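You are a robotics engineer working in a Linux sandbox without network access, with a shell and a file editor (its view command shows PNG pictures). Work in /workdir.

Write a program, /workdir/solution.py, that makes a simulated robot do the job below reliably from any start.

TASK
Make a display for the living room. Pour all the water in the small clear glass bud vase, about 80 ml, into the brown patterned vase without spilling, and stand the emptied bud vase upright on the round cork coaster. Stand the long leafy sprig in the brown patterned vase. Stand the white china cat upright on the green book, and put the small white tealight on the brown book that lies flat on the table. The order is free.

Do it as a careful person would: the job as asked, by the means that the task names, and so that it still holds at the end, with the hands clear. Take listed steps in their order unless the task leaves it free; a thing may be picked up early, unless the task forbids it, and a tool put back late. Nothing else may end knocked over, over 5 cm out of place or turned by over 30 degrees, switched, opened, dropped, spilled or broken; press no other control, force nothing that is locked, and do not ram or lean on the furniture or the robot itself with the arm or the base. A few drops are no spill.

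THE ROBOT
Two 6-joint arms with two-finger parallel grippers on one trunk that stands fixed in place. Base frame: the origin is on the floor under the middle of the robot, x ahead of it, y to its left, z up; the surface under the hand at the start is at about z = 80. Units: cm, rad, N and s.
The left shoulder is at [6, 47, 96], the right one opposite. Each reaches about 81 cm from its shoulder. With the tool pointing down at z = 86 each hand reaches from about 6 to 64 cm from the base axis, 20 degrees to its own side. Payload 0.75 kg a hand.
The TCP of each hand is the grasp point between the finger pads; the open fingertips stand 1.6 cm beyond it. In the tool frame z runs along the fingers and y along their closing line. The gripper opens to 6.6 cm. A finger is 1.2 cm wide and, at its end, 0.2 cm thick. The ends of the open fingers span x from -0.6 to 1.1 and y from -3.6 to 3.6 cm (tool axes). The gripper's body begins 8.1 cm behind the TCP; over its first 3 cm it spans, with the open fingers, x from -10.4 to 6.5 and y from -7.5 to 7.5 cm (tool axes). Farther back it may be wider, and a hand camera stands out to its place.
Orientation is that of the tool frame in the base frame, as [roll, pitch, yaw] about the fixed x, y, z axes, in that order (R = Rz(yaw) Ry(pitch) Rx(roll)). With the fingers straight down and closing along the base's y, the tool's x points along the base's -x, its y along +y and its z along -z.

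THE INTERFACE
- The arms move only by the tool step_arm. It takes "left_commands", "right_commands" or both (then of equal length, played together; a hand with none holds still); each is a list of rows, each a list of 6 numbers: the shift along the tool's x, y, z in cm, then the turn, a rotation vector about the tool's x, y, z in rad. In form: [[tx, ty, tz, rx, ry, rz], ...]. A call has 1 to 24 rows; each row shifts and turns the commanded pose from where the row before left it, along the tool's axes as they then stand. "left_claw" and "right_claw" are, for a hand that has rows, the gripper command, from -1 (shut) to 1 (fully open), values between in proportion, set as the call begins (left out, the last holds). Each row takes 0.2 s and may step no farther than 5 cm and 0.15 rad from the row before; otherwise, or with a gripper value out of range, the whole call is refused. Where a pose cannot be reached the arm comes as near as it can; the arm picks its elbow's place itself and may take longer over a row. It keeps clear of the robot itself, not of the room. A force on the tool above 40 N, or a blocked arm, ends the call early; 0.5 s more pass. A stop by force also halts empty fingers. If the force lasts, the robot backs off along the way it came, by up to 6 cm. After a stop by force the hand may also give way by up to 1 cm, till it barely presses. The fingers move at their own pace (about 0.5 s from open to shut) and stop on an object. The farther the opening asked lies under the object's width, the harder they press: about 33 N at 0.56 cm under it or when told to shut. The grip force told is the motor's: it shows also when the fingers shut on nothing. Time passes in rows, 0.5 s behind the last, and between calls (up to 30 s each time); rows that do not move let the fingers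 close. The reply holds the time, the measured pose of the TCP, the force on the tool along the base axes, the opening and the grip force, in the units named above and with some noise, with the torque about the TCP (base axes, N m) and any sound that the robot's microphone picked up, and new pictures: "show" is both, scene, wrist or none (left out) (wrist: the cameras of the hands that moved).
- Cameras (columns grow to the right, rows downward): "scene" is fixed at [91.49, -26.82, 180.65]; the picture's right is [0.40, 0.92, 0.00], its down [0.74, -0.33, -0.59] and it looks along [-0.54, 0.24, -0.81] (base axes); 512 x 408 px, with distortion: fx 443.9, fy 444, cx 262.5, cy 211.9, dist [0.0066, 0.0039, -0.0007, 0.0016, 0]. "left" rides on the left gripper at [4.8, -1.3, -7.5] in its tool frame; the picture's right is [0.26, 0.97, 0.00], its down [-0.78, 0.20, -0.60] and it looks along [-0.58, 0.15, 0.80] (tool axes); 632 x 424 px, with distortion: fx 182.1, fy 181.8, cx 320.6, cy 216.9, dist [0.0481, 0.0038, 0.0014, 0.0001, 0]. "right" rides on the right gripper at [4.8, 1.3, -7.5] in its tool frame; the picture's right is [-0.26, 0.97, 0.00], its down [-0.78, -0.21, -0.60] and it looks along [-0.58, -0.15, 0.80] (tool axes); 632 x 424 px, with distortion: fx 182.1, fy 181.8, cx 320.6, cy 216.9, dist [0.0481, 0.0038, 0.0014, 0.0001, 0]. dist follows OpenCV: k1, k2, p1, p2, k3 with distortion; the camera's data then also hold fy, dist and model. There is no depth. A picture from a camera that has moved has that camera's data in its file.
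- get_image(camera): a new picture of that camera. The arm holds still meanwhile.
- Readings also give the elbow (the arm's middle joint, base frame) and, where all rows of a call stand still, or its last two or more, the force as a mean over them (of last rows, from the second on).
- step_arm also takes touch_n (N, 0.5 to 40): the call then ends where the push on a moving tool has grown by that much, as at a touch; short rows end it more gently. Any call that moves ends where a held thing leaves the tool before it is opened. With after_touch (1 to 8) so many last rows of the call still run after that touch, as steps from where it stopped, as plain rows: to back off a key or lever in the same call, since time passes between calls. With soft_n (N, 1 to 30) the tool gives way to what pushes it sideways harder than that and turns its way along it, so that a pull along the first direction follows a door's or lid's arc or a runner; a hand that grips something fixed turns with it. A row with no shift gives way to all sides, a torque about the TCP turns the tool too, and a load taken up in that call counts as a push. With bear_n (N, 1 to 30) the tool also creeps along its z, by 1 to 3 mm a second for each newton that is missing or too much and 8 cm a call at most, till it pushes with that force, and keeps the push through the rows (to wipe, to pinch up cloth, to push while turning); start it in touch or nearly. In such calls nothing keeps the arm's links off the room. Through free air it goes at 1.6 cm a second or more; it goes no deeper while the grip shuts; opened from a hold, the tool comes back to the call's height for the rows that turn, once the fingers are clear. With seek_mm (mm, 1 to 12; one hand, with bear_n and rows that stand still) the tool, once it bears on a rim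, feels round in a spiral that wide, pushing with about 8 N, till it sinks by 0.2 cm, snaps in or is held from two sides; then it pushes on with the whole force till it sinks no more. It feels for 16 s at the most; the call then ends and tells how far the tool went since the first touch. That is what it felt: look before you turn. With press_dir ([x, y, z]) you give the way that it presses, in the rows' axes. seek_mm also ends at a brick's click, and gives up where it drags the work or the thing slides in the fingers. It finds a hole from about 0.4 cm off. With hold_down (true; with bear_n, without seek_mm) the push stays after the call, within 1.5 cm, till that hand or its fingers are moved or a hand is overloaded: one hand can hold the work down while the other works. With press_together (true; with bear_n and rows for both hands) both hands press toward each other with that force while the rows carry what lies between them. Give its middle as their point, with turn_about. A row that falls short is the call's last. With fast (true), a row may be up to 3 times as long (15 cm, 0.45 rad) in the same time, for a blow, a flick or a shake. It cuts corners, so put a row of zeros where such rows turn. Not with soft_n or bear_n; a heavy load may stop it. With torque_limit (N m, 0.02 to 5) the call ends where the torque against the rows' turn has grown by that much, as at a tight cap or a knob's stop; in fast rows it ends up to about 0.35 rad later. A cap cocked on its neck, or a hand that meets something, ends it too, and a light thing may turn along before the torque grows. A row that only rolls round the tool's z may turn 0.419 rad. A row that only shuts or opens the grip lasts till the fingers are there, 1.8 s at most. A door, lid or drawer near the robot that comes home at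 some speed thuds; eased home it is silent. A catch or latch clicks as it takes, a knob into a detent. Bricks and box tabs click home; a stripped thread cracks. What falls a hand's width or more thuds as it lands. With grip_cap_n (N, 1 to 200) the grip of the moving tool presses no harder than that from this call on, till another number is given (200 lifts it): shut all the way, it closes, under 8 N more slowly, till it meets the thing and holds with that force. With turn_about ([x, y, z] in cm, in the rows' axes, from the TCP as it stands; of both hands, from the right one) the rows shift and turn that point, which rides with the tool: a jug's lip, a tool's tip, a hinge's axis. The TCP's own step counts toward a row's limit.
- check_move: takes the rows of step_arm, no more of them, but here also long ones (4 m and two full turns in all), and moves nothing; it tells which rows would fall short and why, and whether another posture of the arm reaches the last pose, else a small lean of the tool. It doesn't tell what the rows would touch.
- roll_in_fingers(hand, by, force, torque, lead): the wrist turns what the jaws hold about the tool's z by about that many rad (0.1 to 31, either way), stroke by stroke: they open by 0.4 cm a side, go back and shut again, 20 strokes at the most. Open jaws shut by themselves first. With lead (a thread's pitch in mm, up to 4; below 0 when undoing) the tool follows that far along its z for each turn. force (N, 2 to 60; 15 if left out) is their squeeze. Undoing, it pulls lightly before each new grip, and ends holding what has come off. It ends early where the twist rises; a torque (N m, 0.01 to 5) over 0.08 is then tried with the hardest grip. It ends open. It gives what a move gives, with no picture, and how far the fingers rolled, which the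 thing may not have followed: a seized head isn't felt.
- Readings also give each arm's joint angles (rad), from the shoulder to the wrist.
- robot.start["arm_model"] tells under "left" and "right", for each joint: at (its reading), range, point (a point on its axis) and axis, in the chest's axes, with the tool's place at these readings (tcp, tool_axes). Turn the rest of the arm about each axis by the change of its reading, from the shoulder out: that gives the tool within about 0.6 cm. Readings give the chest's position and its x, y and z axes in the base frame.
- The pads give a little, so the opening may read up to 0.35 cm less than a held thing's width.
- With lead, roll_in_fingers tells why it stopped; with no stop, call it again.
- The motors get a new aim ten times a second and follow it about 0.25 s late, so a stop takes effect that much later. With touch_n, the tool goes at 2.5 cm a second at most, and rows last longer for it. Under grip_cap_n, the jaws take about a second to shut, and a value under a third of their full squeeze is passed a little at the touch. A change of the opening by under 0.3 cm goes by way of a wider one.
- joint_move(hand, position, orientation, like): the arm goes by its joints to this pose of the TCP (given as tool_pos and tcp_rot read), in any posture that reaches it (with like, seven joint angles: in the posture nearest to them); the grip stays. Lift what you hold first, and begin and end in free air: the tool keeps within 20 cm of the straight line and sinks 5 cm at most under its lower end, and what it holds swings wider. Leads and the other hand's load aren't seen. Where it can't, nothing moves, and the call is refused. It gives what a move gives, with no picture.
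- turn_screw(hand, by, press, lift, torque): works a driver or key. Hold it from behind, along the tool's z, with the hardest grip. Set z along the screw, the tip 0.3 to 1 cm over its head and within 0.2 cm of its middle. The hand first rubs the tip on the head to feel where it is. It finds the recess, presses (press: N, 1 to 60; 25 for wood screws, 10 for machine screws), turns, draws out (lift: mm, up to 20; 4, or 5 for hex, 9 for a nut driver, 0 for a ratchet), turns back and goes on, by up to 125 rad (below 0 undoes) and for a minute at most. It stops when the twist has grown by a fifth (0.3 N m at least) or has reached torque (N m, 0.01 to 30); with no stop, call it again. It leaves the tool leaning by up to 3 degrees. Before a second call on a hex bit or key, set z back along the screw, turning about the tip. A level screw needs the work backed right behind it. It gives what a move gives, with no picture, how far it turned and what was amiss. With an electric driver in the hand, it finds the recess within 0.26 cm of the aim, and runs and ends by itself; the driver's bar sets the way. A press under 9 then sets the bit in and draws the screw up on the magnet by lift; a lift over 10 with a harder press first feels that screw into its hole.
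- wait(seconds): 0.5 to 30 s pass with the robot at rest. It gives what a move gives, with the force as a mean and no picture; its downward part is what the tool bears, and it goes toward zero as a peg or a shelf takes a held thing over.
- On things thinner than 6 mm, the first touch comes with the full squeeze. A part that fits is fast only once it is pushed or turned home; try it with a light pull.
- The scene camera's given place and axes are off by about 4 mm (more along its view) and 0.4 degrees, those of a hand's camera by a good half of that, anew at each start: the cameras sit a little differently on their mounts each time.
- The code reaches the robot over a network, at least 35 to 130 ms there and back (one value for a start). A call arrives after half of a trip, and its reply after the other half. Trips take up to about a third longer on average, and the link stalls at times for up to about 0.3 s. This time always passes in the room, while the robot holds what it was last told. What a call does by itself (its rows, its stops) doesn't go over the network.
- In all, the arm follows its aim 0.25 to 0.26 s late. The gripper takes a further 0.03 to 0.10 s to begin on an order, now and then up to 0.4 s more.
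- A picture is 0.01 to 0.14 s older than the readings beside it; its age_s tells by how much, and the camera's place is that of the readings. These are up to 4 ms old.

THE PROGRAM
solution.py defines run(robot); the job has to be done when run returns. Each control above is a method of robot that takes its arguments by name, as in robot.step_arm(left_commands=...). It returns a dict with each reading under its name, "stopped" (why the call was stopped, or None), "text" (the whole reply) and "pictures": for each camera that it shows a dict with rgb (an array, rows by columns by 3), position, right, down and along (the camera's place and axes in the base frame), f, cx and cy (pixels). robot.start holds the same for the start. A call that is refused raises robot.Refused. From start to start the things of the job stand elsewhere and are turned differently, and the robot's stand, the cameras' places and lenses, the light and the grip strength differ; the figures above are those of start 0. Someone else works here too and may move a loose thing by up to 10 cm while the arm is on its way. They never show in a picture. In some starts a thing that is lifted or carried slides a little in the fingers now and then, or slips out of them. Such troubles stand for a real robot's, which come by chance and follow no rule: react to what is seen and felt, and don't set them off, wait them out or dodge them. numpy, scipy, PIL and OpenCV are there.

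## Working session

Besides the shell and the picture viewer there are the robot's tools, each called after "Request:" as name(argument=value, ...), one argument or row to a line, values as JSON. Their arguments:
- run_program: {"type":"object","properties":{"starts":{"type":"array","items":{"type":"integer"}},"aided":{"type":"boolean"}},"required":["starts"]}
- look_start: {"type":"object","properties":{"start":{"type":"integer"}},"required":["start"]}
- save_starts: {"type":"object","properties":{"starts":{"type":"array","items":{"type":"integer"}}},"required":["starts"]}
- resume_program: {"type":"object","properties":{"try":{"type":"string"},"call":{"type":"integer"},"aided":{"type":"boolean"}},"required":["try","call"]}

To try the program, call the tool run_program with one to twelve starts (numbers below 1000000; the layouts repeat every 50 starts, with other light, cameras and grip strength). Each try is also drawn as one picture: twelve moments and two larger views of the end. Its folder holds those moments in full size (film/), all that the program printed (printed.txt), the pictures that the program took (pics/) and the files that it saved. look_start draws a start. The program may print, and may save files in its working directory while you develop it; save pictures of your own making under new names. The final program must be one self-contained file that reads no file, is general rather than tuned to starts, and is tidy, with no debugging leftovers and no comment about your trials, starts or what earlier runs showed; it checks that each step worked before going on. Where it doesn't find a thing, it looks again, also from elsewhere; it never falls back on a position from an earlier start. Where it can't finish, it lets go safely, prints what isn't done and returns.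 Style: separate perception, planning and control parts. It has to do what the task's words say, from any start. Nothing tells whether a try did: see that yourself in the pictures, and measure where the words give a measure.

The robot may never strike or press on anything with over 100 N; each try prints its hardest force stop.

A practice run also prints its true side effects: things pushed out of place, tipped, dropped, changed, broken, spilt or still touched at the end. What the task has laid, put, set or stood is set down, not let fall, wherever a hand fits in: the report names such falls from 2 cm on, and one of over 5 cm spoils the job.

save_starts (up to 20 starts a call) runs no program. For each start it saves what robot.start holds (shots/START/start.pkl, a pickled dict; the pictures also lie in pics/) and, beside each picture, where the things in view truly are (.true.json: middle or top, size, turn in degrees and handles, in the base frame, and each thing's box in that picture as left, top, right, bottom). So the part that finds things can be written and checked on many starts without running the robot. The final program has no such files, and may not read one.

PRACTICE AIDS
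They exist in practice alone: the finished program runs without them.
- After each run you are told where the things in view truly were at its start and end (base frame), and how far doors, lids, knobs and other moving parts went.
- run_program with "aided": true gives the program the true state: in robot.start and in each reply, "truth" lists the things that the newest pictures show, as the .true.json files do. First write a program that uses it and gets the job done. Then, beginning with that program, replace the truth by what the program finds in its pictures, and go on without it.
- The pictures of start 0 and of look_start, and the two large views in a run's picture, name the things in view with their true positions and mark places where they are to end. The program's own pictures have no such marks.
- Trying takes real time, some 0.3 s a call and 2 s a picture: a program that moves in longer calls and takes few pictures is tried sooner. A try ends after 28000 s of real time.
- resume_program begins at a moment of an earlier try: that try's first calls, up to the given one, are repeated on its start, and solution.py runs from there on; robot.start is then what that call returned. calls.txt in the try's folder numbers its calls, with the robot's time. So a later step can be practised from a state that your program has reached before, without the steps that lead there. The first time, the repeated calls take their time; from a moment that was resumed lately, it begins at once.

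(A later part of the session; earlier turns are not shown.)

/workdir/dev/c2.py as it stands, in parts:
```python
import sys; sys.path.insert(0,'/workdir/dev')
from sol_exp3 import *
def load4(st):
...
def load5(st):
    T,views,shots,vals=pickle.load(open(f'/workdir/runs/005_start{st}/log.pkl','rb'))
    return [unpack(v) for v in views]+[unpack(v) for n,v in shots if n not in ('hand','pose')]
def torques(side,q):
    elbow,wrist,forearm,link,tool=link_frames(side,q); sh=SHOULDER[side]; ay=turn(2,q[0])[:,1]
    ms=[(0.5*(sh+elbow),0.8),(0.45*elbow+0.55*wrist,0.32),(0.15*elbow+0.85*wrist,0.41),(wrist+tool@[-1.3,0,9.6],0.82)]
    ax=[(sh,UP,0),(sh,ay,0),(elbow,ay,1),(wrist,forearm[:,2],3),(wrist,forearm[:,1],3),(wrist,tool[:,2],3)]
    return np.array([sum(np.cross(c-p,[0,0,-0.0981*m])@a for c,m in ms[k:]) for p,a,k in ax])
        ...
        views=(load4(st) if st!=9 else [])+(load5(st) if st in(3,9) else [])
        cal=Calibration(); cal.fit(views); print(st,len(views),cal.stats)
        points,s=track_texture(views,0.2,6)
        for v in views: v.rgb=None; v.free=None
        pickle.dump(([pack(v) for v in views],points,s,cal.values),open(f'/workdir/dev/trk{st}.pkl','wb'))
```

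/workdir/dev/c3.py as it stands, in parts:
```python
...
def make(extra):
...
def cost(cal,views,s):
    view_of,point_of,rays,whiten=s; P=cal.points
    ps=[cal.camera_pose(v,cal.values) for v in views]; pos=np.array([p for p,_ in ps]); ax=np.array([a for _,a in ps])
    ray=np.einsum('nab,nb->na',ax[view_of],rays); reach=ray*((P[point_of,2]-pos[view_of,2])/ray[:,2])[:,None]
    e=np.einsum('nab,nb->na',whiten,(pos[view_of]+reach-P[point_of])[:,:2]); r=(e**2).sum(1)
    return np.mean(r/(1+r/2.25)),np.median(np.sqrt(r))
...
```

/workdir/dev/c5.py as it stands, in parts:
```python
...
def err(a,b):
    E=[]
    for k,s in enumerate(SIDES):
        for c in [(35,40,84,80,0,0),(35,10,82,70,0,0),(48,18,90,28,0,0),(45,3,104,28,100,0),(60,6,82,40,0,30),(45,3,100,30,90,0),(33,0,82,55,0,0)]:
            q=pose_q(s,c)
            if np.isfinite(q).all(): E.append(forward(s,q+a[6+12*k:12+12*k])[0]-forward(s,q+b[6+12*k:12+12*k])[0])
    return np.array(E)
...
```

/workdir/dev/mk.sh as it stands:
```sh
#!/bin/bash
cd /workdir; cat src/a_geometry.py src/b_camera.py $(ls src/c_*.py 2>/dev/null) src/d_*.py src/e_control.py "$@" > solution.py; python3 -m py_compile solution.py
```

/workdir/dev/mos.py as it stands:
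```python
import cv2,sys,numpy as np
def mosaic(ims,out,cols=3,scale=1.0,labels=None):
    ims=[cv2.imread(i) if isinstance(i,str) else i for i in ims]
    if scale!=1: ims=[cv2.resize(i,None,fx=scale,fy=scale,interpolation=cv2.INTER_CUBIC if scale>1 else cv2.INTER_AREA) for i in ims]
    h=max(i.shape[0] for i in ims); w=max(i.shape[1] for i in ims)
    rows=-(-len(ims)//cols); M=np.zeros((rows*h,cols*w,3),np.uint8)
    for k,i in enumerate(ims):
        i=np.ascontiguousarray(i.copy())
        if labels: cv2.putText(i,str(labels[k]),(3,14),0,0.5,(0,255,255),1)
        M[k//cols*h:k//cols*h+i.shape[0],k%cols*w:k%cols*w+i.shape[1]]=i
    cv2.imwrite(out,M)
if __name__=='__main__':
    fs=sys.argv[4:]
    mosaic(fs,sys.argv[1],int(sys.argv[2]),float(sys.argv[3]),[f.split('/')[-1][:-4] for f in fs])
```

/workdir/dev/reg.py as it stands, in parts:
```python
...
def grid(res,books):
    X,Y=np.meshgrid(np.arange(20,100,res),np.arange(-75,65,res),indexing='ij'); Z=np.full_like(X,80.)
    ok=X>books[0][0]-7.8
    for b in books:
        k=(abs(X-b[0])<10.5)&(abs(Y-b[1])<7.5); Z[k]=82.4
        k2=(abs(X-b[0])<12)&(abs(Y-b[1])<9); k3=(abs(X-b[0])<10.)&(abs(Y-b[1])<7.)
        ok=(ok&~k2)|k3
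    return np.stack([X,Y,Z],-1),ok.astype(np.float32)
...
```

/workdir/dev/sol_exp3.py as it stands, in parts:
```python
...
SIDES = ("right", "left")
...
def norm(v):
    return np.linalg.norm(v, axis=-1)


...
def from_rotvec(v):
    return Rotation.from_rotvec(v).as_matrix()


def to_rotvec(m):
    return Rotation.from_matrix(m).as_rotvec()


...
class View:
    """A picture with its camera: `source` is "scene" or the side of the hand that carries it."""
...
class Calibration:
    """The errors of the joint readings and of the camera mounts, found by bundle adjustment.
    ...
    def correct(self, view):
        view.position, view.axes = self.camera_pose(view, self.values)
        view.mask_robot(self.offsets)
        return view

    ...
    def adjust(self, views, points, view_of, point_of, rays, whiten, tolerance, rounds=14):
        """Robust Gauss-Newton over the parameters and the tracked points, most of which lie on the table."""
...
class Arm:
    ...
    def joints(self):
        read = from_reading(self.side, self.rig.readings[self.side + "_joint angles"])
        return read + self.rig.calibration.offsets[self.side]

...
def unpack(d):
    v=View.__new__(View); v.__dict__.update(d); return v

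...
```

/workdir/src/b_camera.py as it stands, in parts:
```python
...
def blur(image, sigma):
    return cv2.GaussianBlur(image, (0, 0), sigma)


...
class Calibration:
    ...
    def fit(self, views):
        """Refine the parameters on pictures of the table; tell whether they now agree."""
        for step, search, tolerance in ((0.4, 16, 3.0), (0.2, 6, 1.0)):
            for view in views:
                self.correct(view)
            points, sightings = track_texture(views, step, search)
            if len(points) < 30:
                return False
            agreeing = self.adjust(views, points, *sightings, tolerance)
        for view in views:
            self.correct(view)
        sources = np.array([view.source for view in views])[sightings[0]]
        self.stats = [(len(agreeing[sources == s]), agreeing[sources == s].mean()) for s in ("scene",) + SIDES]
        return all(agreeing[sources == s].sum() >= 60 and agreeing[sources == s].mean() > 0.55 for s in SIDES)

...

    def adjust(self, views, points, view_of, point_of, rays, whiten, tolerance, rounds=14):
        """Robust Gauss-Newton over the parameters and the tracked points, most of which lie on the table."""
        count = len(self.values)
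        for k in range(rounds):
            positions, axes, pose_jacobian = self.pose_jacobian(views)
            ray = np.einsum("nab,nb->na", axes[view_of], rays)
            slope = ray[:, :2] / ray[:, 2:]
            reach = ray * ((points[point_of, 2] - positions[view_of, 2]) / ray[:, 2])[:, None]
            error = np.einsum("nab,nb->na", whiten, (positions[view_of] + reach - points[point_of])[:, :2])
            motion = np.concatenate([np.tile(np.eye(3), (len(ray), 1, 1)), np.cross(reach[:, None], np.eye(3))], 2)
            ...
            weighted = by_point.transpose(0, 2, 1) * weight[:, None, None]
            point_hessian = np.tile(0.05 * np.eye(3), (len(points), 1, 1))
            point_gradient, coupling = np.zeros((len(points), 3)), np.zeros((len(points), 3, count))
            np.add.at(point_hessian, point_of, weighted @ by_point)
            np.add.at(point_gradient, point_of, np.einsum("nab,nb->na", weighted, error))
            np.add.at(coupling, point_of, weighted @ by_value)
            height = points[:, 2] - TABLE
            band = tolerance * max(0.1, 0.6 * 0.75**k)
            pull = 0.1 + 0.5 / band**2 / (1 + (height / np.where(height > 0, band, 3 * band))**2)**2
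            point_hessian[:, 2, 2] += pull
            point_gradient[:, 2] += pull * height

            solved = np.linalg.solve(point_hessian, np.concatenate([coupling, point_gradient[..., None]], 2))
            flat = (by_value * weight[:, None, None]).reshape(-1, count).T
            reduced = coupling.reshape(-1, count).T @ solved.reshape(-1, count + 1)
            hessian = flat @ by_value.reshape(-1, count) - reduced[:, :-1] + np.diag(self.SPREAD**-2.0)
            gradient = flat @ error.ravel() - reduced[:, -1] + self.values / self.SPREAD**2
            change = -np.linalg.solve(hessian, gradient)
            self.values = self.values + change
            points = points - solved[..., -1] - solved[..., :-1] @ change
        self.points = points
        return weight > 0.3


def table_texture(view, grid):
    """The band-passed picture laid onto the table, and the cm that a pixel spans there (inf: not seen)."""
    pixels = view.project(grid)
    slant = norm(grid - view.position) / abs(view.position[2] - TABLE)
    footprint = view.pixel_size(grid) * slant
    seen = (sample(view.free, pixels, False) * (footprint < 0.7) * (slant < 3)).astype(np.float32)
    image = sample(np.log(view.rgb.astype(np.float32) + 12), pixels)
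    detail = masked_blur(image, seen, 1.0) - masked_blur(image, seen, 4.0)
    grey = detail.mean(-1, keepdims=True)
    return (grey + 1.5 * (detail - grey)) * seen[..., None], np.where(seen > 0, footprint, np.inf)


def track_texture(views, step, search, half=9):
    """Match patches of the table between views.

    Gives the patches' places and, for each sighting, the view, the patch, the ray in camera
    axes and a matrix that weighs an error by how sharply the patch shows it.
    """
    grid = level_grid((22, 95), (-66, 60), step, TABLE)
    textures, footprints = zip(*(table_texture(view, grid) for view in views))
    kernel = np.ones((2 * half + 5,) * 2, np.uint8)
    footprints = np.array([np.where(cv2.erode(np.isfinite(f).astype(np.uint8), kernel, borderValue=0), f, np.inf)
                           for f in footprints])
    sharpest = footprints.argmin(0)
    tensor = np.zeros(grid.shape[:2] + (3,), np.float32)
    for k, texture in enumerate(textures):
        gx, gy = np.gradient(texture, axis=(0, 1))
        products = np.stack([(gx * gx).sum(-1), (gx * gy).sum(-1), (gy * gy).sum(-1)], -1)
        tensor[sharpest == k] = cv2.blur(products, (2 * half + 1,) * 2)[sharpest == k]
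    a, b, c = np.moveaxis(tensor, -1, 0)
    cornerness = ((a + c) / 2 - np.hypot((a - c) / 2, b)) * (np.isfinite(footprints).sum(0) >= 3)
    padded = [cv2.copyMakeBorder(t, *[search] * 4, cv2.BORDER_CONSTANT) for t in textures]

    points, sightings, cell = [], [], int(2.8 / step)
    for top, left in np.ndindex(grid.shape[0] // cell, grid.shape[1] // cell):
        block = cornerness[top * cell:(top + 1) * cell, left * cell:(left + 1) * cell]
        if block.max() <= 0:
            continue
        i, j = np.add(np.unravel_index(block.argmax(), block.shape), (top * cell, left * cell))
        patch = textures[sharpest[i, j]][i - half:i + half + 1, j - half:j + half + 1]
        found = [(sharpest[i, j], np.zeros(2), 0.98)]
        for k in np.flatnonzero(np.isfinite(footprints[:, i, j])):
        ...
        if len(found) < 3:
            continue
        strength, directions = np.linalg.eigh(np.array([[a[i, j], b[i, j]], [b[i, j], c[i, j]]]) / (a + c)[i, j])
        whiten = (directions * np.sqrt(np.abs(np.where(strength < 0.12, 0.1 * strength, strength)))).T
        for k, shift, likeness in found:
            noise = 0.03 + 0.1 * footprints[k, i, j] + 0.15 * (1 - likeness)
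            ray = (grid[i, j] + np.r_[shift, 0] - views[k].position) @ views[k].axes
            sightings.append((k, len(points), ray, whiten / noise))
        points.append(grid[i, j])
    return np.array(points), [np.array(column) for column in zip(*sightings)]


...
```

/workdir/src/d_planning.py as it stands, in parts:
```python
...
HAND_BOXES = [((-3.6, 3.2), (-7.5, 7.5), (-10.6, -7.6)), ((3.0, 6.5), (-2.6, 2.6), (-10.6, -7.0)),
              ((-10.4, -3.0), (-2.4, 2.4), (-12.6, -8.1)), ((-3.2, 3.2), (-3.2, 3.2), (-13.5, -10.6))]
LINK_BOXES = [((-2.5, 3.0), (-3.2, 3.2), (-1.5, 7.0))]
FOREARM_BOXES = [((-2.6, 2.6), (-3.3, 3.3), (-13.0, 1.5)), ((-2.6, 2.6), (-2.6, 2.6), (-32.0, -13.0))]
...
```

```bash
cd /workdir && cat > dev/c6.py <<'EOF'
import sys; sys.path.insert(0,'/workdir/dev')
from c2 import *
L=pickle.load(open(f'/workdir/runs/004_start3/log.pkl','rb'))
for tag,r in L[1:4]:
    p=r['pictures']['right']; print({k:(v if k!='rgb' else 0) for k,v in p.items()}); print(r['right_joint angles'],r['right_tool_pos'],r['right_tcp_rot'],r['chest axes'],r['chest position'])
for tag,r in L[1:16]:
    v=View('right',r['pictures']['right'],r); R=Rotation.from_euler('xyz',r['right_tcp_rot']).as_matrix(); p=np.array(r['right_tool_pos'])
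    print(v.tool[1].T@(v.told[0]-v.tool[0]),np.degrees(to_rotvec(v.tool[1].T@v.told[1])),'|',R.T@(v.told[0]-p),np.degrees(to_rotvec(R.T@v.told[1])),r['pictures']['right'].get('age_s'))
for tag,r in L[23:28]: print(r['right_joint angles'],r['right_tool_pos'],r['left_joint angles'],r['left_tool_pos'])
EOF
time python3 dev/c6.py
```

```text
{'position': array([ 49.98, -15.43, 113.68]), 'right': array([ 0.01, -1.  , -0.07]), 'down': array([-0.85, -0.04,  0.52]), 'along': array([-0.52,  0.06, -0.85]), 'f': 182.1, 'cx': 320.6, 'cy': 216.9, 'fy': 181.8, 'dist': array([0.05, 0.  , 0.  , 0.  , 0.  ]), 'model': 'radial', 'age_s': 0.079, 'rgb': 0}
[0.679, 0.492, 0.0, 0.876, 0.0, 1.66, -2.724] [45.8, -14.92, 105.8] [-3.096, -0.103, 0.258] [[1.0, 0.0, 0.0], [0.0, 1.0, 0.0], [0.0, 0.0, 1.0]] [-0.0, -0.02, 95.98]
{'position': array([ 49.82,   0.2 , 119.23]), 'right': array([ 0.29, -0.76, -0.58]), 'down': array([-0.96, -0.26, -0.13]), 'along': array([-0.05,  0.59, -0.8 ]), 'f': 182.1, 'cx': 320.6, 'cy': 216.9, 'fy': 181.8, 'dist': array([0.05, 0.  , 0.  , 0.  , 0.  ]), 'model': 'radial', 'age_s': 0.079, 'rgb': 0}
[0.876, 0.651, 0.0, 0.679, -0.002, 0.843, -2.621] [49.9, 5.58, 112.1] [-2.517, -0.798, 0.086] [[1.0, 0.0, 0.0], [0.0, 1.0, 0.0], [0.0, 0.0, 1.0]] [-0.0, -0.02, 95.98]
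{'position': array([ 57.32, -32.02, 114.86]), 'right': array([-0.55, -0.64, -0.53]), 'down': array([-0.82,  0.31,  0.48]), 'along': array([-0.15,  0.7 , -0.7 ]), 'f': 182.1, 'cx': 320.6, 'cy': 216.9, 'fy': 181.8, 'dist': array([0.05, 0.  , 0.  , 0.  , 0.  ]), 'model': 'radial', 'age_s': 0.089, 'rgb': 0}
[0.304, 0.326, 0.0, 1.152, 0.276, 1.173, -2.426] [56.48, -25.95, 108.38] [-2.606, -0.168, -0.502] [[1.0, 0.0, 0.0], [0.0, 1.0, 0.0], [0.0, 0.0, 1.0]] [-0.0, -0.02, 95.98]
[ 4.76  1.23 -7.49] [-25.61 -33.37 100.81] | [ 4.7   1.22 -7.5 ] [-25.56 -33.36 100.75] 0.079
[ 4.74  1.24 -7.52] [-25.6  -33.38 100.88] | [ 4.73  1.2  -7.48] [-25.61 -33.35 100.92] 0.079
[ 4.71  1.29 -7.53] [-25.57 -33.43 100.91] | [ 4.69  1.28 -7.48] [-25.57 -33.53 100.86] 0.089
[ 4.71  1.3  -7.53] [-25.6  -33.42 100.88] | [ 4.7   1.27 -7.53] [-25.65 -33.4  100.82] 0.095
[ 4.69  1.22 -7.51] [-25.59 -33.49 100.8 ] | [ 4.68  1.27 -7.51] [-25.55 -33.41 100.83] 0.085
[ 4.7   1.26 -7.54] [-25.58 -33.49 100.87] | [ 4.71  1.23 -7.47] [-25.6  -33.45 100.86] 0.098
[ 4.68  1.32 -7.49] [-25.67 -33.45 100.86] | [ 4.69  1.29 -7.49] [-25.52 -33.44 100.76] 0.071
[ 4.68  1.29 -7.54] [-25.67 -33.53 100.84] | [ 4.72  1.29 -7.51] [-25.71 -33.52 100.78] 0.097
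[ 4.66  1.28 -7.51] [-25.72 -33.59 100.78] | [ 4.69  1.29 -7.47] [-25.54 -33.47 100.73] 0.08
[ 4.69  1.34 -7.52] [-25.73 -33.47 100.81] | [ 4.72  1.32 -7.48] [-25.64 -33.5  100.86] 0.07
[ 4.69  1.34 -7.5 ] [-25.69 -33.5  100.8 ] | [ 4.7   1.3  -7.48] [-25.73 -33.44 100.79] 0.096
[ 4.68  1.29 -7.58] [-25.67 -33.56 100.84] | [ 4.72  1.29 -7.51] [-25.59 -33.57 100.75] 0.072
[ 4.74  1.35 -7.47] [-25.81 -33.5  100.84] | [ 4.75  1.36 -7.48] [-25.69 -33.48 100.79] 0.075
[ 4.79  1.32 -7.53] [-25.88 -33.41 100.99] | [ 4.84  1.31 -7.51] [-25.72 -33.31 100.84] 0.078
[ 4.84  1.3  -7.51] [-25.79 -33.36 100.82] | [ 4.82  1.3  -7.47] [-25.86 -33.34 100.87] 0.101
[0.215, 0.033, 0.0, 1.445, 0.002, 1.346, 1.545] [48.1, -37.77, 109.57] [0.005, -0.284, 0.0, 1.407, -0.003, 2.032, 0.003] [30.13, 46.96, 119.49]
[0.602, 0.703, 0.0, 0.538, -0.182, 1.477, 2.45] [57.85, -15.71, 106.85] [0.005, -0.284, 0.0, 1.407, -0.003, 2.032, 0.003] [30.13, 46.96, 119.49]
[0.215, 0.07, 0.0, 1.428, 0.002, 1.354, 1.541] [48.69, -37.71, 108.56] [0.005, -0.284, 0.0, 1.407, -0.003, 2.032, 0.003] [30.13, 46.96, 119.49]
[0.305, -0.161, 0.0, 1.716, -0.002, 1.189, 0.916] [43.01, -35.36, 108.59] [0.005, -0.284, 0.0, 1.407, -0.003, 2.032, 0.003] [30.13, 46.96, 119.49]
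[0.216, 0.04, 0.0, 1.436, -0.002, 1.353, 1.538] [48.16, -37.77, 109.56] [0.005, -0.284, 0.0, 1.407, -0.003, 2.032, 0.003] [30.14, 46.96, 119.49]
real	0m0.382s
user	0m0.434s
sys	0m0.095s
```

```bash
cd /workdir && cat > dev/c7.py <<'EOF'
import sys; sys.path.insert(0,'/workdir/dev')
from c2 import *
from c3 import cost
from c5 import err
for st in (3,0,2,5,9):
  for mode in ('told','const'):
    views,points,s,vals=pickle.load(open(f'/workdir/dev/trk{st}.pkl','rb')); views=[unpack(v) for v in views]
    if mode=='const':
        for side in SIDES:
            vs=[v for v in views if v.source==side]
            mp=np.mean([v.tool[1].T@(v.told[0]-v.tool[0]) for v in vs],0); mr=Rotation.from_matrix([v.tool[1].T@v.told[1] for v in vs]).mean().as_matrix()
            dp=np.array([v.told[0]-v.tool[0]-v.tool[1]@mp for v in vs]); dr=np.array([to_rotvec(v.told[1]@(v.tool[1]@mr).T) for v in vs])
            # fit a base-frame constant + mount constant
            A=np.concatenate([np.c_[np.eye(3),v.tool[1]] for v in vs]); a=np.linalg.lstsq(A,dp.ravel(),rcond=None)[0]; b=np.linalg.lstsq(A,dr.ravel(),rcond=None)[0]
            print('     ',side,'base shift',a[:3],'res',np.std(A@a-dp.ravel()).round(3),'base rot',np.degrees(b[:3]),'res',np.degrees(np.std(A@b-dr.ravel())).round(3),'mount',mp+a[3:],np.degrees(to_rotvec(from_rotvec(b[3:])@mr)))
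            for v in vs: v.told=(v.tool[0]+v.tool[1]@mp,v.tool[1]@mr)
    cal=Calibration(); cal.values=vals.copy(); ag=cal.adjust(views,points,*s,1.0)
    print(st,mode,'cost %.4f med %.3f'%cost(cal,views,s),'inl %.3f'%ag.mean(),'scene',cal.values[:3],np.degrees(cal.values[3:6]),err(cal.values,vals).mean(0))
    for own in cal.values[6:].reshape(2,-1): print('      off',np.degrees(own[:6]),'m',own[6:9],np.degrees(own[9:]))
EOF
time python3 dev/c7.py
```

```text
3 told cost 0.4915 med 0.497 inl 0.817 scene [-0.84  0.2  -0.09] [-0.24 -0.29 -0.  ] [-0.  0.  0.]
      off [-0.06 -0.2  -0.12  1.2  -0.84  0.04] m [-0.24 -0.02  0.08] [-0.23 -0.08  0.06]
      off [-0.04 -0.19 -0.01  1.07  0.26 -1.62] m [-0.01  0.15 -0.01] [ 0.01 -0.02 -0.11]
      right base shift [-0.05  0.05 -0.04] res 0.023 base rot [ 0.09 -0.05 -0.02] res 0.05 mount [ 4.77  1.27 -7.54] [-25.71 -33.4  100.84]
      left base shift [-0.07  0.01 -0.01] res 0.031 base rot [ 0.11 -0.04 -0.04] res 0.054 mount [ 4.77 -1.27 -7.52] [-31.19 -24.02  72.34]
3 const cost 0.6318 med 0.729 inl 0.762 scene [-0.92  0.33 -0.04] [-0.32 -0.33  0.04] [-0.02  0.05  0.02]
      off [ 0.   -0.1  -0.21  1.15 -0.89  0.1 ] m [-0.24 -0.01  0.02] [-0.19 -0.07 -0.  ]
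      off [-0.03 -0.33  0.11  1.07  0.26 -1.79] m [0.03 0.18 0.05] [ 0.03 -0.07 -0.03]
0 told cost 0.4234 med 0.442 inl 0.860 scene [0.72 0.15 0.29] [-0.03 -0.01 -0.51] [-0.  0. -0.]
      off [-0.47  0.2  -0.34  0.92 -0.03 -2.7 ] m [-0.08  0.09  0.22] [-0.23 -0.17 -0.06]
      off [-1.24  0.25 -0.2   3.52 -1.91  1.62] m [0.09 0.14 0.1 ] [-0.26 -0.1   0.02]
      right base shift [ 0.06  0.02 -0.01] res 0.033 base rot [ 0.04  0.07 -0.  ] res 0.049 mount [ 4.76  1.27 -7.52] [-25.71 -33.41 100.89]
      left base shift [ 0.05  0.05 -0.01] res 0.027 base rot [ 0.04  0.08 -0.03] res 0.044 mount [ 4.78 -1.27 -7.54] [-31.2  -23.99  72.39]
0 const cost 0.5579 med 0.625 inl 0.801 scene [0.71 0.25 0.28] [-0.1  -0.01 -0.48] [-0.01 -0.06 -0.02]
      off [-0.48  0.03 -0.11  0.95 -0.14 -2.79] m [-0.06  0.1   0.22] [-0.24 -0.22 -0.02]
      off [-1.28  0.44 -0.41  3.53 -1.78  1.64] m [0.08 0.15 0.03] [-0.29 -0.05 -0.01]
2 told cost 0.4178 med 0.447 inl 0.864 scene [-0.44  0.84 -0.74] [-0.09 -0.01  0.11] [ 0.  0. -0.]
      off [-0.59  0.03 -0.16  3.31  0.15 -1.54] m [-0.09 -0.17  0.21] [ 0.03 -0.04  0.02]
      off [ 0.98 -0.2   0.3  -1.02  1.86  0.57] m [ 0.18 -0.16 -0.4 ] [-0.05  0.13 -0.01]
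      right base shift [ 0.03  0.07 -0.03] res 0.03 base rot [ 0.03 -0.02 -0.07] res 0.048 mount [ 4.77  1.27 -7.52] [-25.71 -33.4  100.85]
      left base shift [0.01 0.06 0.01] res 0.025 base rot [ 0.01 -0.02 -0.06] res 0.043 mount [ 4.76 -1.27 -7.53] [-31.19 -24.    72.43]
2 const cost 0.5923 med 0.672 inl 0.783 scene [-0.58  0.73 -0.73] [-0.06 -0.08  0.09] [ 0.03 -0.01  0.02]
      off [-0.63  0.07 -0.26  3.33  0.15 -1.54] m [-0.07 -0.1   0.17] [ 0.12 -0.09  0.  ]
      off [ 0.95 -0.22  0.3  -0.98  1.83  0.55] m [ 0.15 -0.19 -0.42] [-0.11  0.17  0.02]
5 told cost 0.4316 med 0.443 inl 0.857 scene [ 0.26  0.27 -0.9 ] [ 0.01 -0.15 -0.2 ] [ 0. -0.  0.]
      off [ 0.75  0.35 -0.59 -2.21 -1.37 -0.03] m [ 0.1  -0.08  0.27] [ 0.3  -0.17  0.04]
      off [-1.59  0.5  -0.62  4.56 -1.72  2.06] m [-0.26  0.3   0.1 ] [-0.18 -0.19  0.06]
      right base shift [-0.01  0.06 -0.  ] res 0.03 base rot [0.06 0.03 0.05] res 0.05 mount [ 4.77  1.26 -7.5 ] [-25.71 -33.42 100.84]
      left base shift [-0.02  0.07 -0.  ] res 0.029 base rot [0.07 0.03 0.02] res 0.046 mount [ 4.77 -1.28 -7.53] [-31.19 -24.01  72.37]
5 const cost 0.6310 med 0.695 inl 0.757 scene [ 0.21  0.28 -0.82] [ 0.01 -0.19 -0.16] [-0.04  0.02 -0.  ]
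      off [ 0.84  0.25 -0.46 -2.22 -1.48  0.05] m [ 0.08 -0.03  0.25] [ 0.33 -0.14  0.01]
      off [-1.58  0.54 -0.62  4.63 -1.7   2.06] m [-0.27  0.32  0.06] [-0.21 -0.16 -0.01]
9 told cost 0.3827 med 0.420 inl 0.881 scene [-0.37 -0.34 -0.36] [-0.22 -0.81 -0.14] [ 0.   -0.    0.01]
      off [ 0.6   0.16 -0.04 -2.05 -0.73 -2.03] m [-0.13 -0.16  0.36] [ 0.18 -0.16 -0.  ]
      off [-0.95  0.43 -0.59  2.58 -0.71  0.33] m [ 0.09  0.08 -0.1 ] [ 0.21 -0.29 -0.  ]
      right base shift [ 0.03  0.07 -0.04] res 0.033 base rot [ 0.02  0.02 -0.07] res 0.074 mount [ 4.76  1.27 -7.55] [-25.72 -33.41 100.85]
      left base shift [0.   0.09 0.03] res 0.032 base rot [ 0.02  0.03 -0.04] res 0.07 mount [ 4.77 -1.27 -7.49] [-31.19 -24.01  72.39]
9 const cost 0.5990 med 0.626 inl 0.750 scene [-0.6  -0.6  -0.62] [-0.12 -0.83 -0.16] [-0.12 -0.06 -0.02]
      off [ 0.66 -0.08  0.32 -2.15 -0.84 -1.95] m [-0.16 -0.21  0.32] [ 0.1  -0.11  0.01]
      off [-1.08  0.47 -0.54  2.57 -0.71  0.26] m [ 0.01  0.08 -0.18] [ 0.23 -0.14 -0.01]
real	0m14.555s
user	0m27.160s
sys	0m0.146s
```

```bash
cd /workdir && cat > dev/c8.py <<'EOF'
import sys; sys.path.insert(0,'/workdir/dev')
from c2 import *
from c3 import cost
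from c5 import err
for st in (3,0,9):
  views,points,s,vals=pickle.load(open(f'/workdir/dev/trk{st}.pkl','rb')); views=[unpack(v) for v in views]
  hand=np.array([v.source!='scene' for v in views])[s[0]]
  print(views[1].matrix[[0,1,0,1],[0,1,2,2]],views[1].dist*100)
  for name,d in [('0',[0,0,0,0])]+[(n+'+-'[sg<0],sg*np.eye(4)[k]*a) for k,(n,a) in enumerate((('f',.003),('cx',.5/182),('cy',.5/182),('k1',.002))) for sg in (1,-1)]:
    r=s[2]/s[2][:,2:]; r2=(r[:,:2]**2).sum(1,keepdims=True); r=r.copy(); r[hand,:2]=(r[:,:2]*(1+d[0]+d[3]*r2)+d[1:3])[hand]
    s2=[s[0],s[1],r,s[3]]
    cal=Calibration(); cal.values=vals.copy(); ag=cal.adjust(views,points,*s2,1.0)
    print(st,name,'cost %.4f med %.3f'%cost(cal,views,s2),'inl %.3f'%ag.mean(),'scene',cal.values[:3],np.degrees(cal.values[3:6]),err(cal.values,vals).mean(0))
EOF
time python3 dev/c8.py
```

```text
[182.1 181.8 320.6 216.9] [4.81 0.38 0.14 0.01 0.  ]
3 0 cost 0.4915 med 0.497 inl 0.817 scene [-0.84  0.2  -0.09] [-0.24 -0.29 -0.  ] [-0.  0.  0.]
3 f+ cost 0.5008 med 0.514 inl 0.813 scene [-0.79  0.18 -0.11] [-0.23 -0.26 -0.01] [-0.01 -0.   -0.01]
3 f- cost 0.4915 med 0.497 inl 0.817 scene [-0.87  0.21 -0.06] [-0.24 -0.32 -0.  ] [0.01 0.   0.01]
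3 cx+ cost 0.4845 med 0.483 inl 0.816 scene [-0.85  0.21 -0.08] [-0.24 -0.29  0.  ] [ 0.   -0.    0.01]
3 cx- cost 0.5179 med 0.543 inl 0.809 scene [-0.81  0.18 -0.1 ] [-0.23 -0.28 -0.01] [-0.   -0.   -0.02]
3 cy+ cost 0.4882 med 0.492 inl 0.818 scene [-0.95  0.21 -0.06] [-0.25 -0.35 -0.01] [ 0. -0. -0.]
3 cy- cost 0.5028 med 0.517 inl 0.813 scene [-0.71  0.18 -0.11] [-0.22 -0.22 -0.  ] [-0.    0.    0.01]
3 k1+ cost 0.4950 med 0.507 inl 0.816 scene [-0.81  0.25 -0.11] [-0.26 -0.28 -0.01] [ 0.01 -0.    0.01]
3 k1- cost 0.5064 med 0.523 inl 0.812 scene [-0.85  0.17 -0.09] [-0.21 -0.29  0.  ] [-0.01  0.01 -0.02]
[182.1 181.8 320.6 216.9] [4.81 0.38 0.14 0.01 0.  ]
0 0 cost 0.4234 med 0.442 inl 0.860 scene [0.72 0.15 0.29] [-0.03 -0.01 -0.51] [-0.  0. -0.]
0 f+ cost 0.4311 med 0.456 inl 0.858 scene [0.77 0.17 0.28] [-0.05  0.02 -0.52] [-0.01  0.    0.  ]
0 f- cost 0.4241 med 0.441 inl 0.859 scene [0.68 0.15 0.3 ] [-0.03 -0.05 -0.5 ] [ 0.01 -0.   -0.  ]
0 cx+ cost 0.4134 med 0.432 inl 0.863 scene [0.82 0.19 0.23] [-0.05  0.04 -0.51] [ 0.   -0.01 -0.  ]
0 cx- cost 0.4580 med 0.485 inl 0.847 scene [0.62 0.11 0.35] [-0.02 -0.07 -0.52] [-0.    0.01  0.01]
0 cy+ cost 0.4225 med 0.443 inl 0.861 scene [0.61 0.12 0.3 ] [-0.02 -0.07 -0.52] [ 0.01 -0.01 -0.01]
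0 cy- cost 0.4323 med 0.454 inl 0.856 scene [0.82 0.18 0.28] [-0.04  0.05 -0.51] [-0.01  0.    0.01]
0 k1+ cost 0.4235 med 0.442 inl 0.860 scene [0.75 0.25 0.31] [-0.08 -0.   -0.5 ] [ 0.01 -0.01  0.01]
0 k1- cost 0.4412 med 0.465 inl 0.851 scene [0.68 0.08 0.29] [-0.   -0.03 -0.52] [-0.01  0.01 -0.  ]
[182.1 181.8 320.6 216.9] [4.81 0.38 0.14 0.01 0.  ]
9 0 cost 0.3827 med 0.420 inl 0.881 scene [-0.37 -0.34 -0.36] [-0.22 -0.81 -0.14] [ 0.   -0.    0.01]
9 f+ cost 0.3921 med 0.430 inl 0.876 scene [-0.37 -0.4  -0.38] [-0.19 -0.81 -0.14] [ 0.   -0.01  0.  ]
9 f- cost 0.3847 med 0.425 inl 0.878 scene [-0.36 -0.29 -0.34] [-0.25 -0.81 -0.15] [0.01 0.01 0.01]
9 cx+ cost 0.3850 med 0.423 inl 0.878 scene [-0.39 -0.32 -0.32] [-0.24 -0.83 -0.13] [0.01 0.   0.01]
9 cx- cost 0.3989 med 0.444 inl 0.873 scene [-0.33 -0.36 -0.39] [-0.21 -0.78 -0.16] [-0.01 -0.01  0.01]
9 cy+ cost 0.3795 med 0.420 inl 0.879 scene [-0.45 -0.37 -0.35] [-0.21 -0.85 -0.16] [ 0.01 -0.01  0.02]
9 cy- cost 0.3947 med 0.435 inl 0.875 scene [-0.27 -0.32 -0.36] [-0.23 -0.77 -0.13] [-0.01  0.   -0.  ]
9 k1+ cost 0.3871 med 0.433 inl 0.876 scene [-0.34 -0.4  -0.35] [-0.2  -0.8  -0.15] [ 0.01 -0.01  0.02]
9 k1- cost 0.3961 med 0.437 inl 0.878 scene [-0.39 -0.27 -0.37] [-0.25 -0.82 -0.13] [-0.01  0.01 -0.01]
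real	0m39.451s
user	1m11.479s
sys	0m0.276s
```

```bash
cd /workdir && python3 - <<'EOF'
import re
s=open('src/b_camera.py').read()
s=s.replace('''            points, sightings = track_texture(views, step, search)
            if len(points) < 30:
                return False
            agreeing = self.adjust(views, points, *sightings, tolerance)''','''            points, bare, sightings = track_texture(views, step, search)
            if len(points) < 30:
                return False
            agreeing = self.adjust(views, points, bare, *sightings, tolerance)''')
s=s.replace('''    def adjust(self, views, points, view_of, point_of, rays, whiten, tolerance, rounds=14):
        """Robust Gauss-Newton over the parameters and the tracked points, most of which lie on the table."""''','''    def adjust(self, views, points, bare, view_of, point_of, rays, whiten, tolerance, rounds=14):
        """Robust Gauss-Newton over the parameters and the tracked points; `bare` ones lie on the table."""''')
s=s.replace('''            pull = 0.1 + 0.5 / band**2 / (1 + (height / np.where(height > 0, band, 3 * band))**2)**2''','''            pull = 0.02 + bare * 0.5 / band**2 / (1 + (height / np.where(height > 0, band, 3 * band))**2)**2''')
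s=s.replace('''    """The band-passed picture laid onto the table, and the cm that a pixel spans there (inf: not seen)."""''','''    """A picture laid onto the table: its fine detail, the cm that a pixel spans (inf: not seen), and where it is bare."""''')
s=s.replace('''    return (grey + 1.5 * (detail - grey)) * seen[..., None], np.where(seen > 0, footprint, np.inf)''','''    hue = blur(image - image.mean(-1, keepdims=True), 1.0)
    usual = np.median(hue[seen > 0], 0) if seen.any() else 0
    bare = (norm(hue - usual) < 0.13) & (np.abs(grey[..., 0]) < 0.12)
    return (grey + 1.5 * (detail - grey)) * seen[..., None], np.where(seen > 0, footprint, np.inf), bare''')
s=s.replace('''    textures, footprints = zip(''','''    textures, footprints, bareness = zip(''')
s=s.replace('''    points, sightings, cell = [], [], int(2.8 / step)''','''    points, bare, sightings, cell = [], [], [], int(2.8 / step)''')
s=s.replace('''        points.append(grid[i, j])
    return np.array(points), [''','''        points.append(grid[i, j])
        bare.append(bareness[sharpest[i, j]][i - half:i + half + 1, j - half:j + half + 1].mean() > 0.98)
    return np.array(points), np.array(bare), [''')
s=s.replace('''        self.points = points
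''','''        self.points = points; self.bare = bare
''')
open('src/b_camera.py','w').write(s)
s=open('src/d_planning.py').read()
s=s.replace("((-10.4, -3.0), (-2.4, 2.4), (-12.6, -8.1))","((-11.3, -3.0), (-2.4, 2.4), (-14.0, -9.0))").replace("LINK_BOXES = [((-2.5, 3.0), (-3.2, 3.2), (-1.5, 7.0))]","LINK_BOXES = [((-3.6, 2.2), (-3.0, 3.0), (-1.5, 7.0))]")
open('src/d_planning.py','w').write(s)
EOF
cat > dev/lib.py <<'EOF'
import sys,glob,os
sys.path.insert(0,'/workdir/dev'); sys.path.insert(0,'/workdir')
for _f in sorted(glob.glob('/workdir/src/*.py'))+['/workdir/dev/base_dev.py']:
    exec(compile(open(_f).read(),_f,'exec'))
from mos import mosaic
from tools_truth import truth as saved_truth, start as saved_start
EOF
sed -i 's/^from sol_exp3 import \*/from lib import */' dev/c2.py
cat > dev/c9.py <<'EOF'
import sys; sys.path.insert(0,'/workdir/dev')
from c2 import *
from c5 import err
rng=np.random.default_rng(0)
for st in map(int,sys.argv[1].split(',')):
    ref=pickle.load(open(f'/workdir/dev/trk{st}.pkl','rb'))[3]
    sets=[]
    if st in (3,9): sets+=[load5(st)[:13],load5(st)]
    if st!=9:
        V=load4(st)
        for _ in range(3): sets.append([v for v in V if v.source=='scene']+[x for s in SIDES for x in rng.choice([v for v in V if v.source==s][:22],8,replace=False)])
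    for views in sets:
        cal=Calibration(); ok=cal.fit(views); e=err(cal.values,ref); h=cal.points[cal.bare,2]-80
        print(st,len(views),ok,e.mean(0),e.std(0),'scene',cal.values[:3]-ref[:3],'bare',cal.bare.sum(),len(cal.bare),np.percentile(h,[10,50,90]),flush=True)
EOF
(OMP_NUM_THREADS=1 python3 dev/c9.py 3,9,5 & OMP_NUM_THREADS=1 python3 dev/c9.py 0,2; wait)
```

```text
3 13 True [-0.13  0.18 -0.47] [0.1  0.11 0.09] scene [-0.    0.29 -0.85] bare 210 577 [-0.03  0.07  0.39]
0 17 True [ 0.02 -0.1   0.04] [0.05 0.06 0.03] scene [-0.35 -0.21  0.07] bare 168 565 [-0.08  0.    0.25]
0 17 True [ 0.03 -0.09  0.04] [0.05 0.06 0.01] scene [-0.15 -0.07  0.1 ] bare 176 601 [-0.11 -0.01  0.21]
3 30 True [-0.    0.11 -0.3 ] [0.06 0.04 0.07] scene [-0.23  0.13 -0.36] bare 231 677 [-0.01  0.26  0.43]
0 17 True [-0.02 -0.01  0.09] [0.03 0.06 0.02] scene [-0.18  0.14  0.29] bare 233 643 [-0.06  0.01  0.21]
3 17 True [-0.03 -0.01 -0.09] [0.03 0.05 0.02] scene [ 0.25  0.13 -0.33] bare 180 536 [-0.03  0.02  0.2 ]
2 17 True [-0.03  0.06 -0.01] [0.05 0.02 0.02] scene [-0.47  0.23 -0.04] bare 217 776 [-0.04  0.    0.44]
3 17 True [-0.03  0.01 -0.08] [0.02 0.03 0.03] scene [ 0.17  0.04 -0.23] bare 159 572 [-0.    0.09  0.44]
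2 17 True [-0.01  0.06  0.01] [0.02 0.03 0.02] scene [-0.21  0.07  0.07] bare 224 645 [-0.02  0.01  0.37]
3 17 True [ 0.   -0.02 -0.14] [0.04 0.04 0.03] scene [ 0.51 -0.32 -0.33] bare 198 595 [-0.02  0.02  0.3 ]
2 17 True [ 0.05 -0.   -0.04] [0.01 0.03 0.01] scene [-0.18 -0.07 -0.21] bare 188 626 [-0.03 -0.    0.46]
9 13 True [0.15 0.09 0.05] [0.04 0.05 0.05] scene [0.58 0.02 0.46] bare 230 634 [-0.03  0.01  0.24]
9 31 True [ 0.   -0.01  0.02] [0.01 0.   0.  ] scene [0.15 0.01 0.05] bare 235 685 [-0.04  0.03  0.39]
5 17 True [-0.01  0.02  0.03] [0.01 0.01 0.01] scene [-0.14  0.17  0.06] bare 257 743 [-0.03  0.01  0.54]
5 17 True [-0.05  0.04  0.03] [0.06 0.05 0.03] scene [-0.49 -0.13  0.34] bare 239 680 [-0.04  0.01  0.17]
5 17 True [ 0.02 -0.09  0.03] [0.04 0.02 0.03] scene [ 0.02 -0.26  0.16] bare 198 629 [-0.04 -0.    0.03]
```

```bash
cd /workdir && python3 - <<'EOF'
s=open('dev/c2.py').read()
s=s.replace("for st in (3,0,2,5,9):","for st in map(int,sys.argv[1].split(',')):").replace("cal=Calibration(); cal.fit(views); print(st,len(views),cal.stats)","cal=Calibration(); cal.values=pickle.load(open(f'/workdir/dev/trk{st}.pkl','rb'))[3]; [cal.correct(v) for v in views]").replace("points,s=track","points,bare,s=track").replace("points,s,cal.values),open(f'/workdir/dev/trk{st}","points,s,cal.values,bare),open(f'/workdir/dev/trb{st}")
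open('dev/c2.py','w').write(s)
EOF
(OMP_NUM_THREADS=1 python3 dev/c2.py 3,9 & OMP_NUM_THREADS=1 python3 dev/c2.py 0,2,5; wait)
cat > dev/c10.py <<'EOF'
import sys; sys.path.insert(0,'/workdir/dev')
from c3 import *
for st in map(int,sys.argv[1].split(',')):
    views,points,s,vals,bare=pickle.load(open(f'/workdir/dev/trb{st}.pkl','rb')); views=[unpack(v) for v in views]
    for v in views:
        if v.source!='scene': v.tq=torques(v.source,v.joints[v.source])
    cnt=np.bincount(s[1])
    for extra in [e.split('+') if e else [] for e in sys.argv[2].split(',')]:
      for pl in (0,1):
        C,sl,m=make(extra); cal=C(); cal.values[:6]=vals[:6]; cal.values[6:18]=vals[6:18]; cal.values[6+m:18+m]=vals[18:]
        ag=cal.adjust(views,points,bare*pl,*s,1.0,rounds=12)
        good=bare&(np.bincount(s[1],ag)>=6); P=cal.points[good]; A=np.c_[np.ones(len(P)),(P[:,0]-50)/20,P[:,1]/40]; w=np.ones(len(P))
        for _ in range(20): c=np.linalg.lstsq(A*w[:,None],(P[:,2]-80)*w,rcond=None)[0]; w=1/np.sqrt(1+((A@c-P[:,2]+80)/0.07)**2)
        print(st,extra,pl,'cost %.4f med %.3f'%cost(cal,views,s),'plane',c,len(P),'scene',cal.values[:3])
        if pl:
          for own in cal.values[6:].reshape(2,-1):
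            print('      off',np.degrees(own[:6]),'m',own[6:9],*[f'{e} {own[sl[e]]*(1 if e in ("len",) else 57.3 if e!="base" else np.array([1,1,1,57.3,57.3]))}' for e in extra])
EOF
python3 dev/c10.py 3,0,2,5,9 ,base
```

```text
3 [] 0 cost 0.4895 med 0.496 plane [0.3  0.12 0.03] 220 scene [-0.87  0.2  -0.03]
3 [] 1 cost 0.4900 med 0.497 plane [0.28 0.12 0.03] 220 scene [-0.86  0.2  -0.04]
      off [-0.06 -0.21 -0.14  1.2  -0.82  0.04] m [-0.24 -0.02  0.07]
      off [-0.04 -0.21 -0.02  1.08  0.28 -1.62] m [-0.01  0.15 -0.01]
3 ['base'] 0 cost 0.4841 med 0.490 plane [-0.44 -0.24  0.16] 220 scene [ 0.39  0.22 -1.4 ]
3 ['base'] 1 cost 0.4870 med 0.493 plane [ 0.01 -0.01  0.  ] 219 scene [-0.35  0.4  -0.54]
      off [ 0.01 -0.4  -0.12  1.19 -0.82  0.05] m [-0.24 -0.02  0.07] base [ 0.09 -0.06  0.05 -0.11  0.51]
      off [ 0.01 -0.24 -0.02  1.08  0.28 -1.63] m [-0.    0.15 -0.01] base [-0.03 -0.01 -0.07 -0.03  0.33]
0 [] 0 cost 0.4085 med 0.428 plane [-0.21 -0.14 -0.08] 216 scene [0.94 0.13 0.07]
0 [] 1 cost 0.4172 med 0.437 plane [-0.02 -0.06 -0.06] 214 scene [0.75 0.16 0.28]
      off [-0.47  0.21 -0.34  0.92 -0.03 -2.7 ] m [-0.08  0.09  0.22]
      off [-1.24  0.25 -0.19  3.52 -1.91  1.62] m [0.09 0.13 0.11]
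0 ['base'] 0 cost 0.3942 med 0.414 plane [-0.45 -0.25  0.  ] 218 scene [ 1.23  0.3  -0.47]
0 ['base'] 1 cost 0.3965 med 0.417 plane [ 0.01 -0.01  0.01] 218 scene [0.48 0.31 0.41]
      off [-0.39  0.14 -0.26  0.92 -0.09 -2.73] m [-0.08  0.1   0.22] base [ 0.08  0.05 -0.13  0.07 -0.16]
      off [-1.04  0.57 -0.24  3.49 -1.94  1.58] m [0.08 0.13 0.13] base [-0.21 -0.15 -0.08  0.13 -0.6 ]
2 [] 0 cost 0.4127 med 0.440 plane [-0.05 -0.07 -0.01] 191 scene [-0.4   0.81 -0.81]
2 [] 1 cost 0.4147 med 0.445 plane [ 0.01 -0.03 -0.01] 190 scene [-0.51  0.82 -0.72]
      off [-0.59  0.02 -0.17  3.31  0.16 -1.54] m [-0.09 -0.17  0.2 ]
      off [ 0.98 -0.22  0.3  -1.02  1.86  0.57] m [ 0.18 -0.16 -0.4 ]
2 ['base'] 0 cost 0.3759 med 0.398 plane [-0.47 -0.23  0.03] 194 scene [ 0.02  0.76 -1.35]
2 ['base'] 1 cost 0.3773 med 0.399 plane [ 0. -0. -0.] 194 scene [-0.67  0.87 -0.39]
      off [-0.36  0.23 -0.11  3.31  0.05 -1.51] m [-0.09 -0.18  0.23] base [ 0.19 -0.35  0.03  0.19 -0.19]
      off [ 0.99  0.04  0.26 -1.02  1.81  0.53] m [ 0.2  -0.17 -0.37] base [-0.05  0.13  0.02 -0.26 -0.15]
5 [] 0 cost 0.4263 med 0.438 plane [-0.   -0.02 -0.07] 199 scene [ 0.2   0.36 -0.94]
5 [] 1 cost 0.4279 med 0.439 plane [ 0.02 -0.01 -0.04] 201 scene [ 0.18  0.34 -0.91]
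      off [ 0.75  0.35 -0.6  -2.22 -1.35 -0.03] m [ 0.1  -0.08  0.26]
      off [-1.59  0.49 -0.61  4.56 -1.73  2.06] m [-0.26  0.3   0.09]
5 ['base'] 0 cost 0.3980 med 0.403 plane [-0.33 -0.18 -0.01] 201 scene [ 0.82  0.17 -1.38]
5 ['base'] 1 cost 0.3998 med 0.403 plane [ 0.01 -0.01  0.  ] 201 scene [ 0.28  0.15 -0.75]
      off [ 0.8   0.11 -0.53 -2.22 -1.38 -0.05] m [ 0.1  -0.06  0.28] base [ 0.02  0.15 -0.09 -0.12  0.06]
      off [-1.38 -0.03 -0.46  4.57 -1.74  2.11] m [-0.27  0.32  0.08] base [-0.13 -0.18 -0.03  0.49  0.14]
9 [] 0 cost 0.3745 med 0.412 plane [ 0.05 -0.02  0.11] 117 scene [-0.29 -0.39 -0.37]
9 [] 1 cost 0.3792 med 0.421 plane [ 0.03 -0.01  0.06] 116 scene [-0.4  -0.35 -0.35]
      off [ 0.6   0.15 -0.05 -2.05 -0.72 -2.03] m [-0.13 -0.16  0.35]
      off [-0.95  0.42 -0.6   2.58 -0.7   0.33] m [ 0.09  0.08 -0.1 ]
9 ['base'] 0 cost 0.3539 med 0.389 plane [-0.31 -0.14 -0.06] 118 scene [ 0.47  0.05 -0.74]
9 ['base'] 1 cost 0.3564 med 0.393 plane [ 0.01  0.   -0.  ] 118 scene [ 0.09 -0.01 -0.37]
      off [ 0.58  0.1  -0.07 -2.01 -0.62 -2.02] m [-0.12 -0.16  0.34] base [ 0.04  0.19 -0.   -0.23 -0.1 ]
      off [-0.82  0.   -0.52  2.62 -0.7   0.32] m [ 0.1   0.06 -0.1 ] base [-0.06 -0.19  0.01  0.18  0.33]
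```

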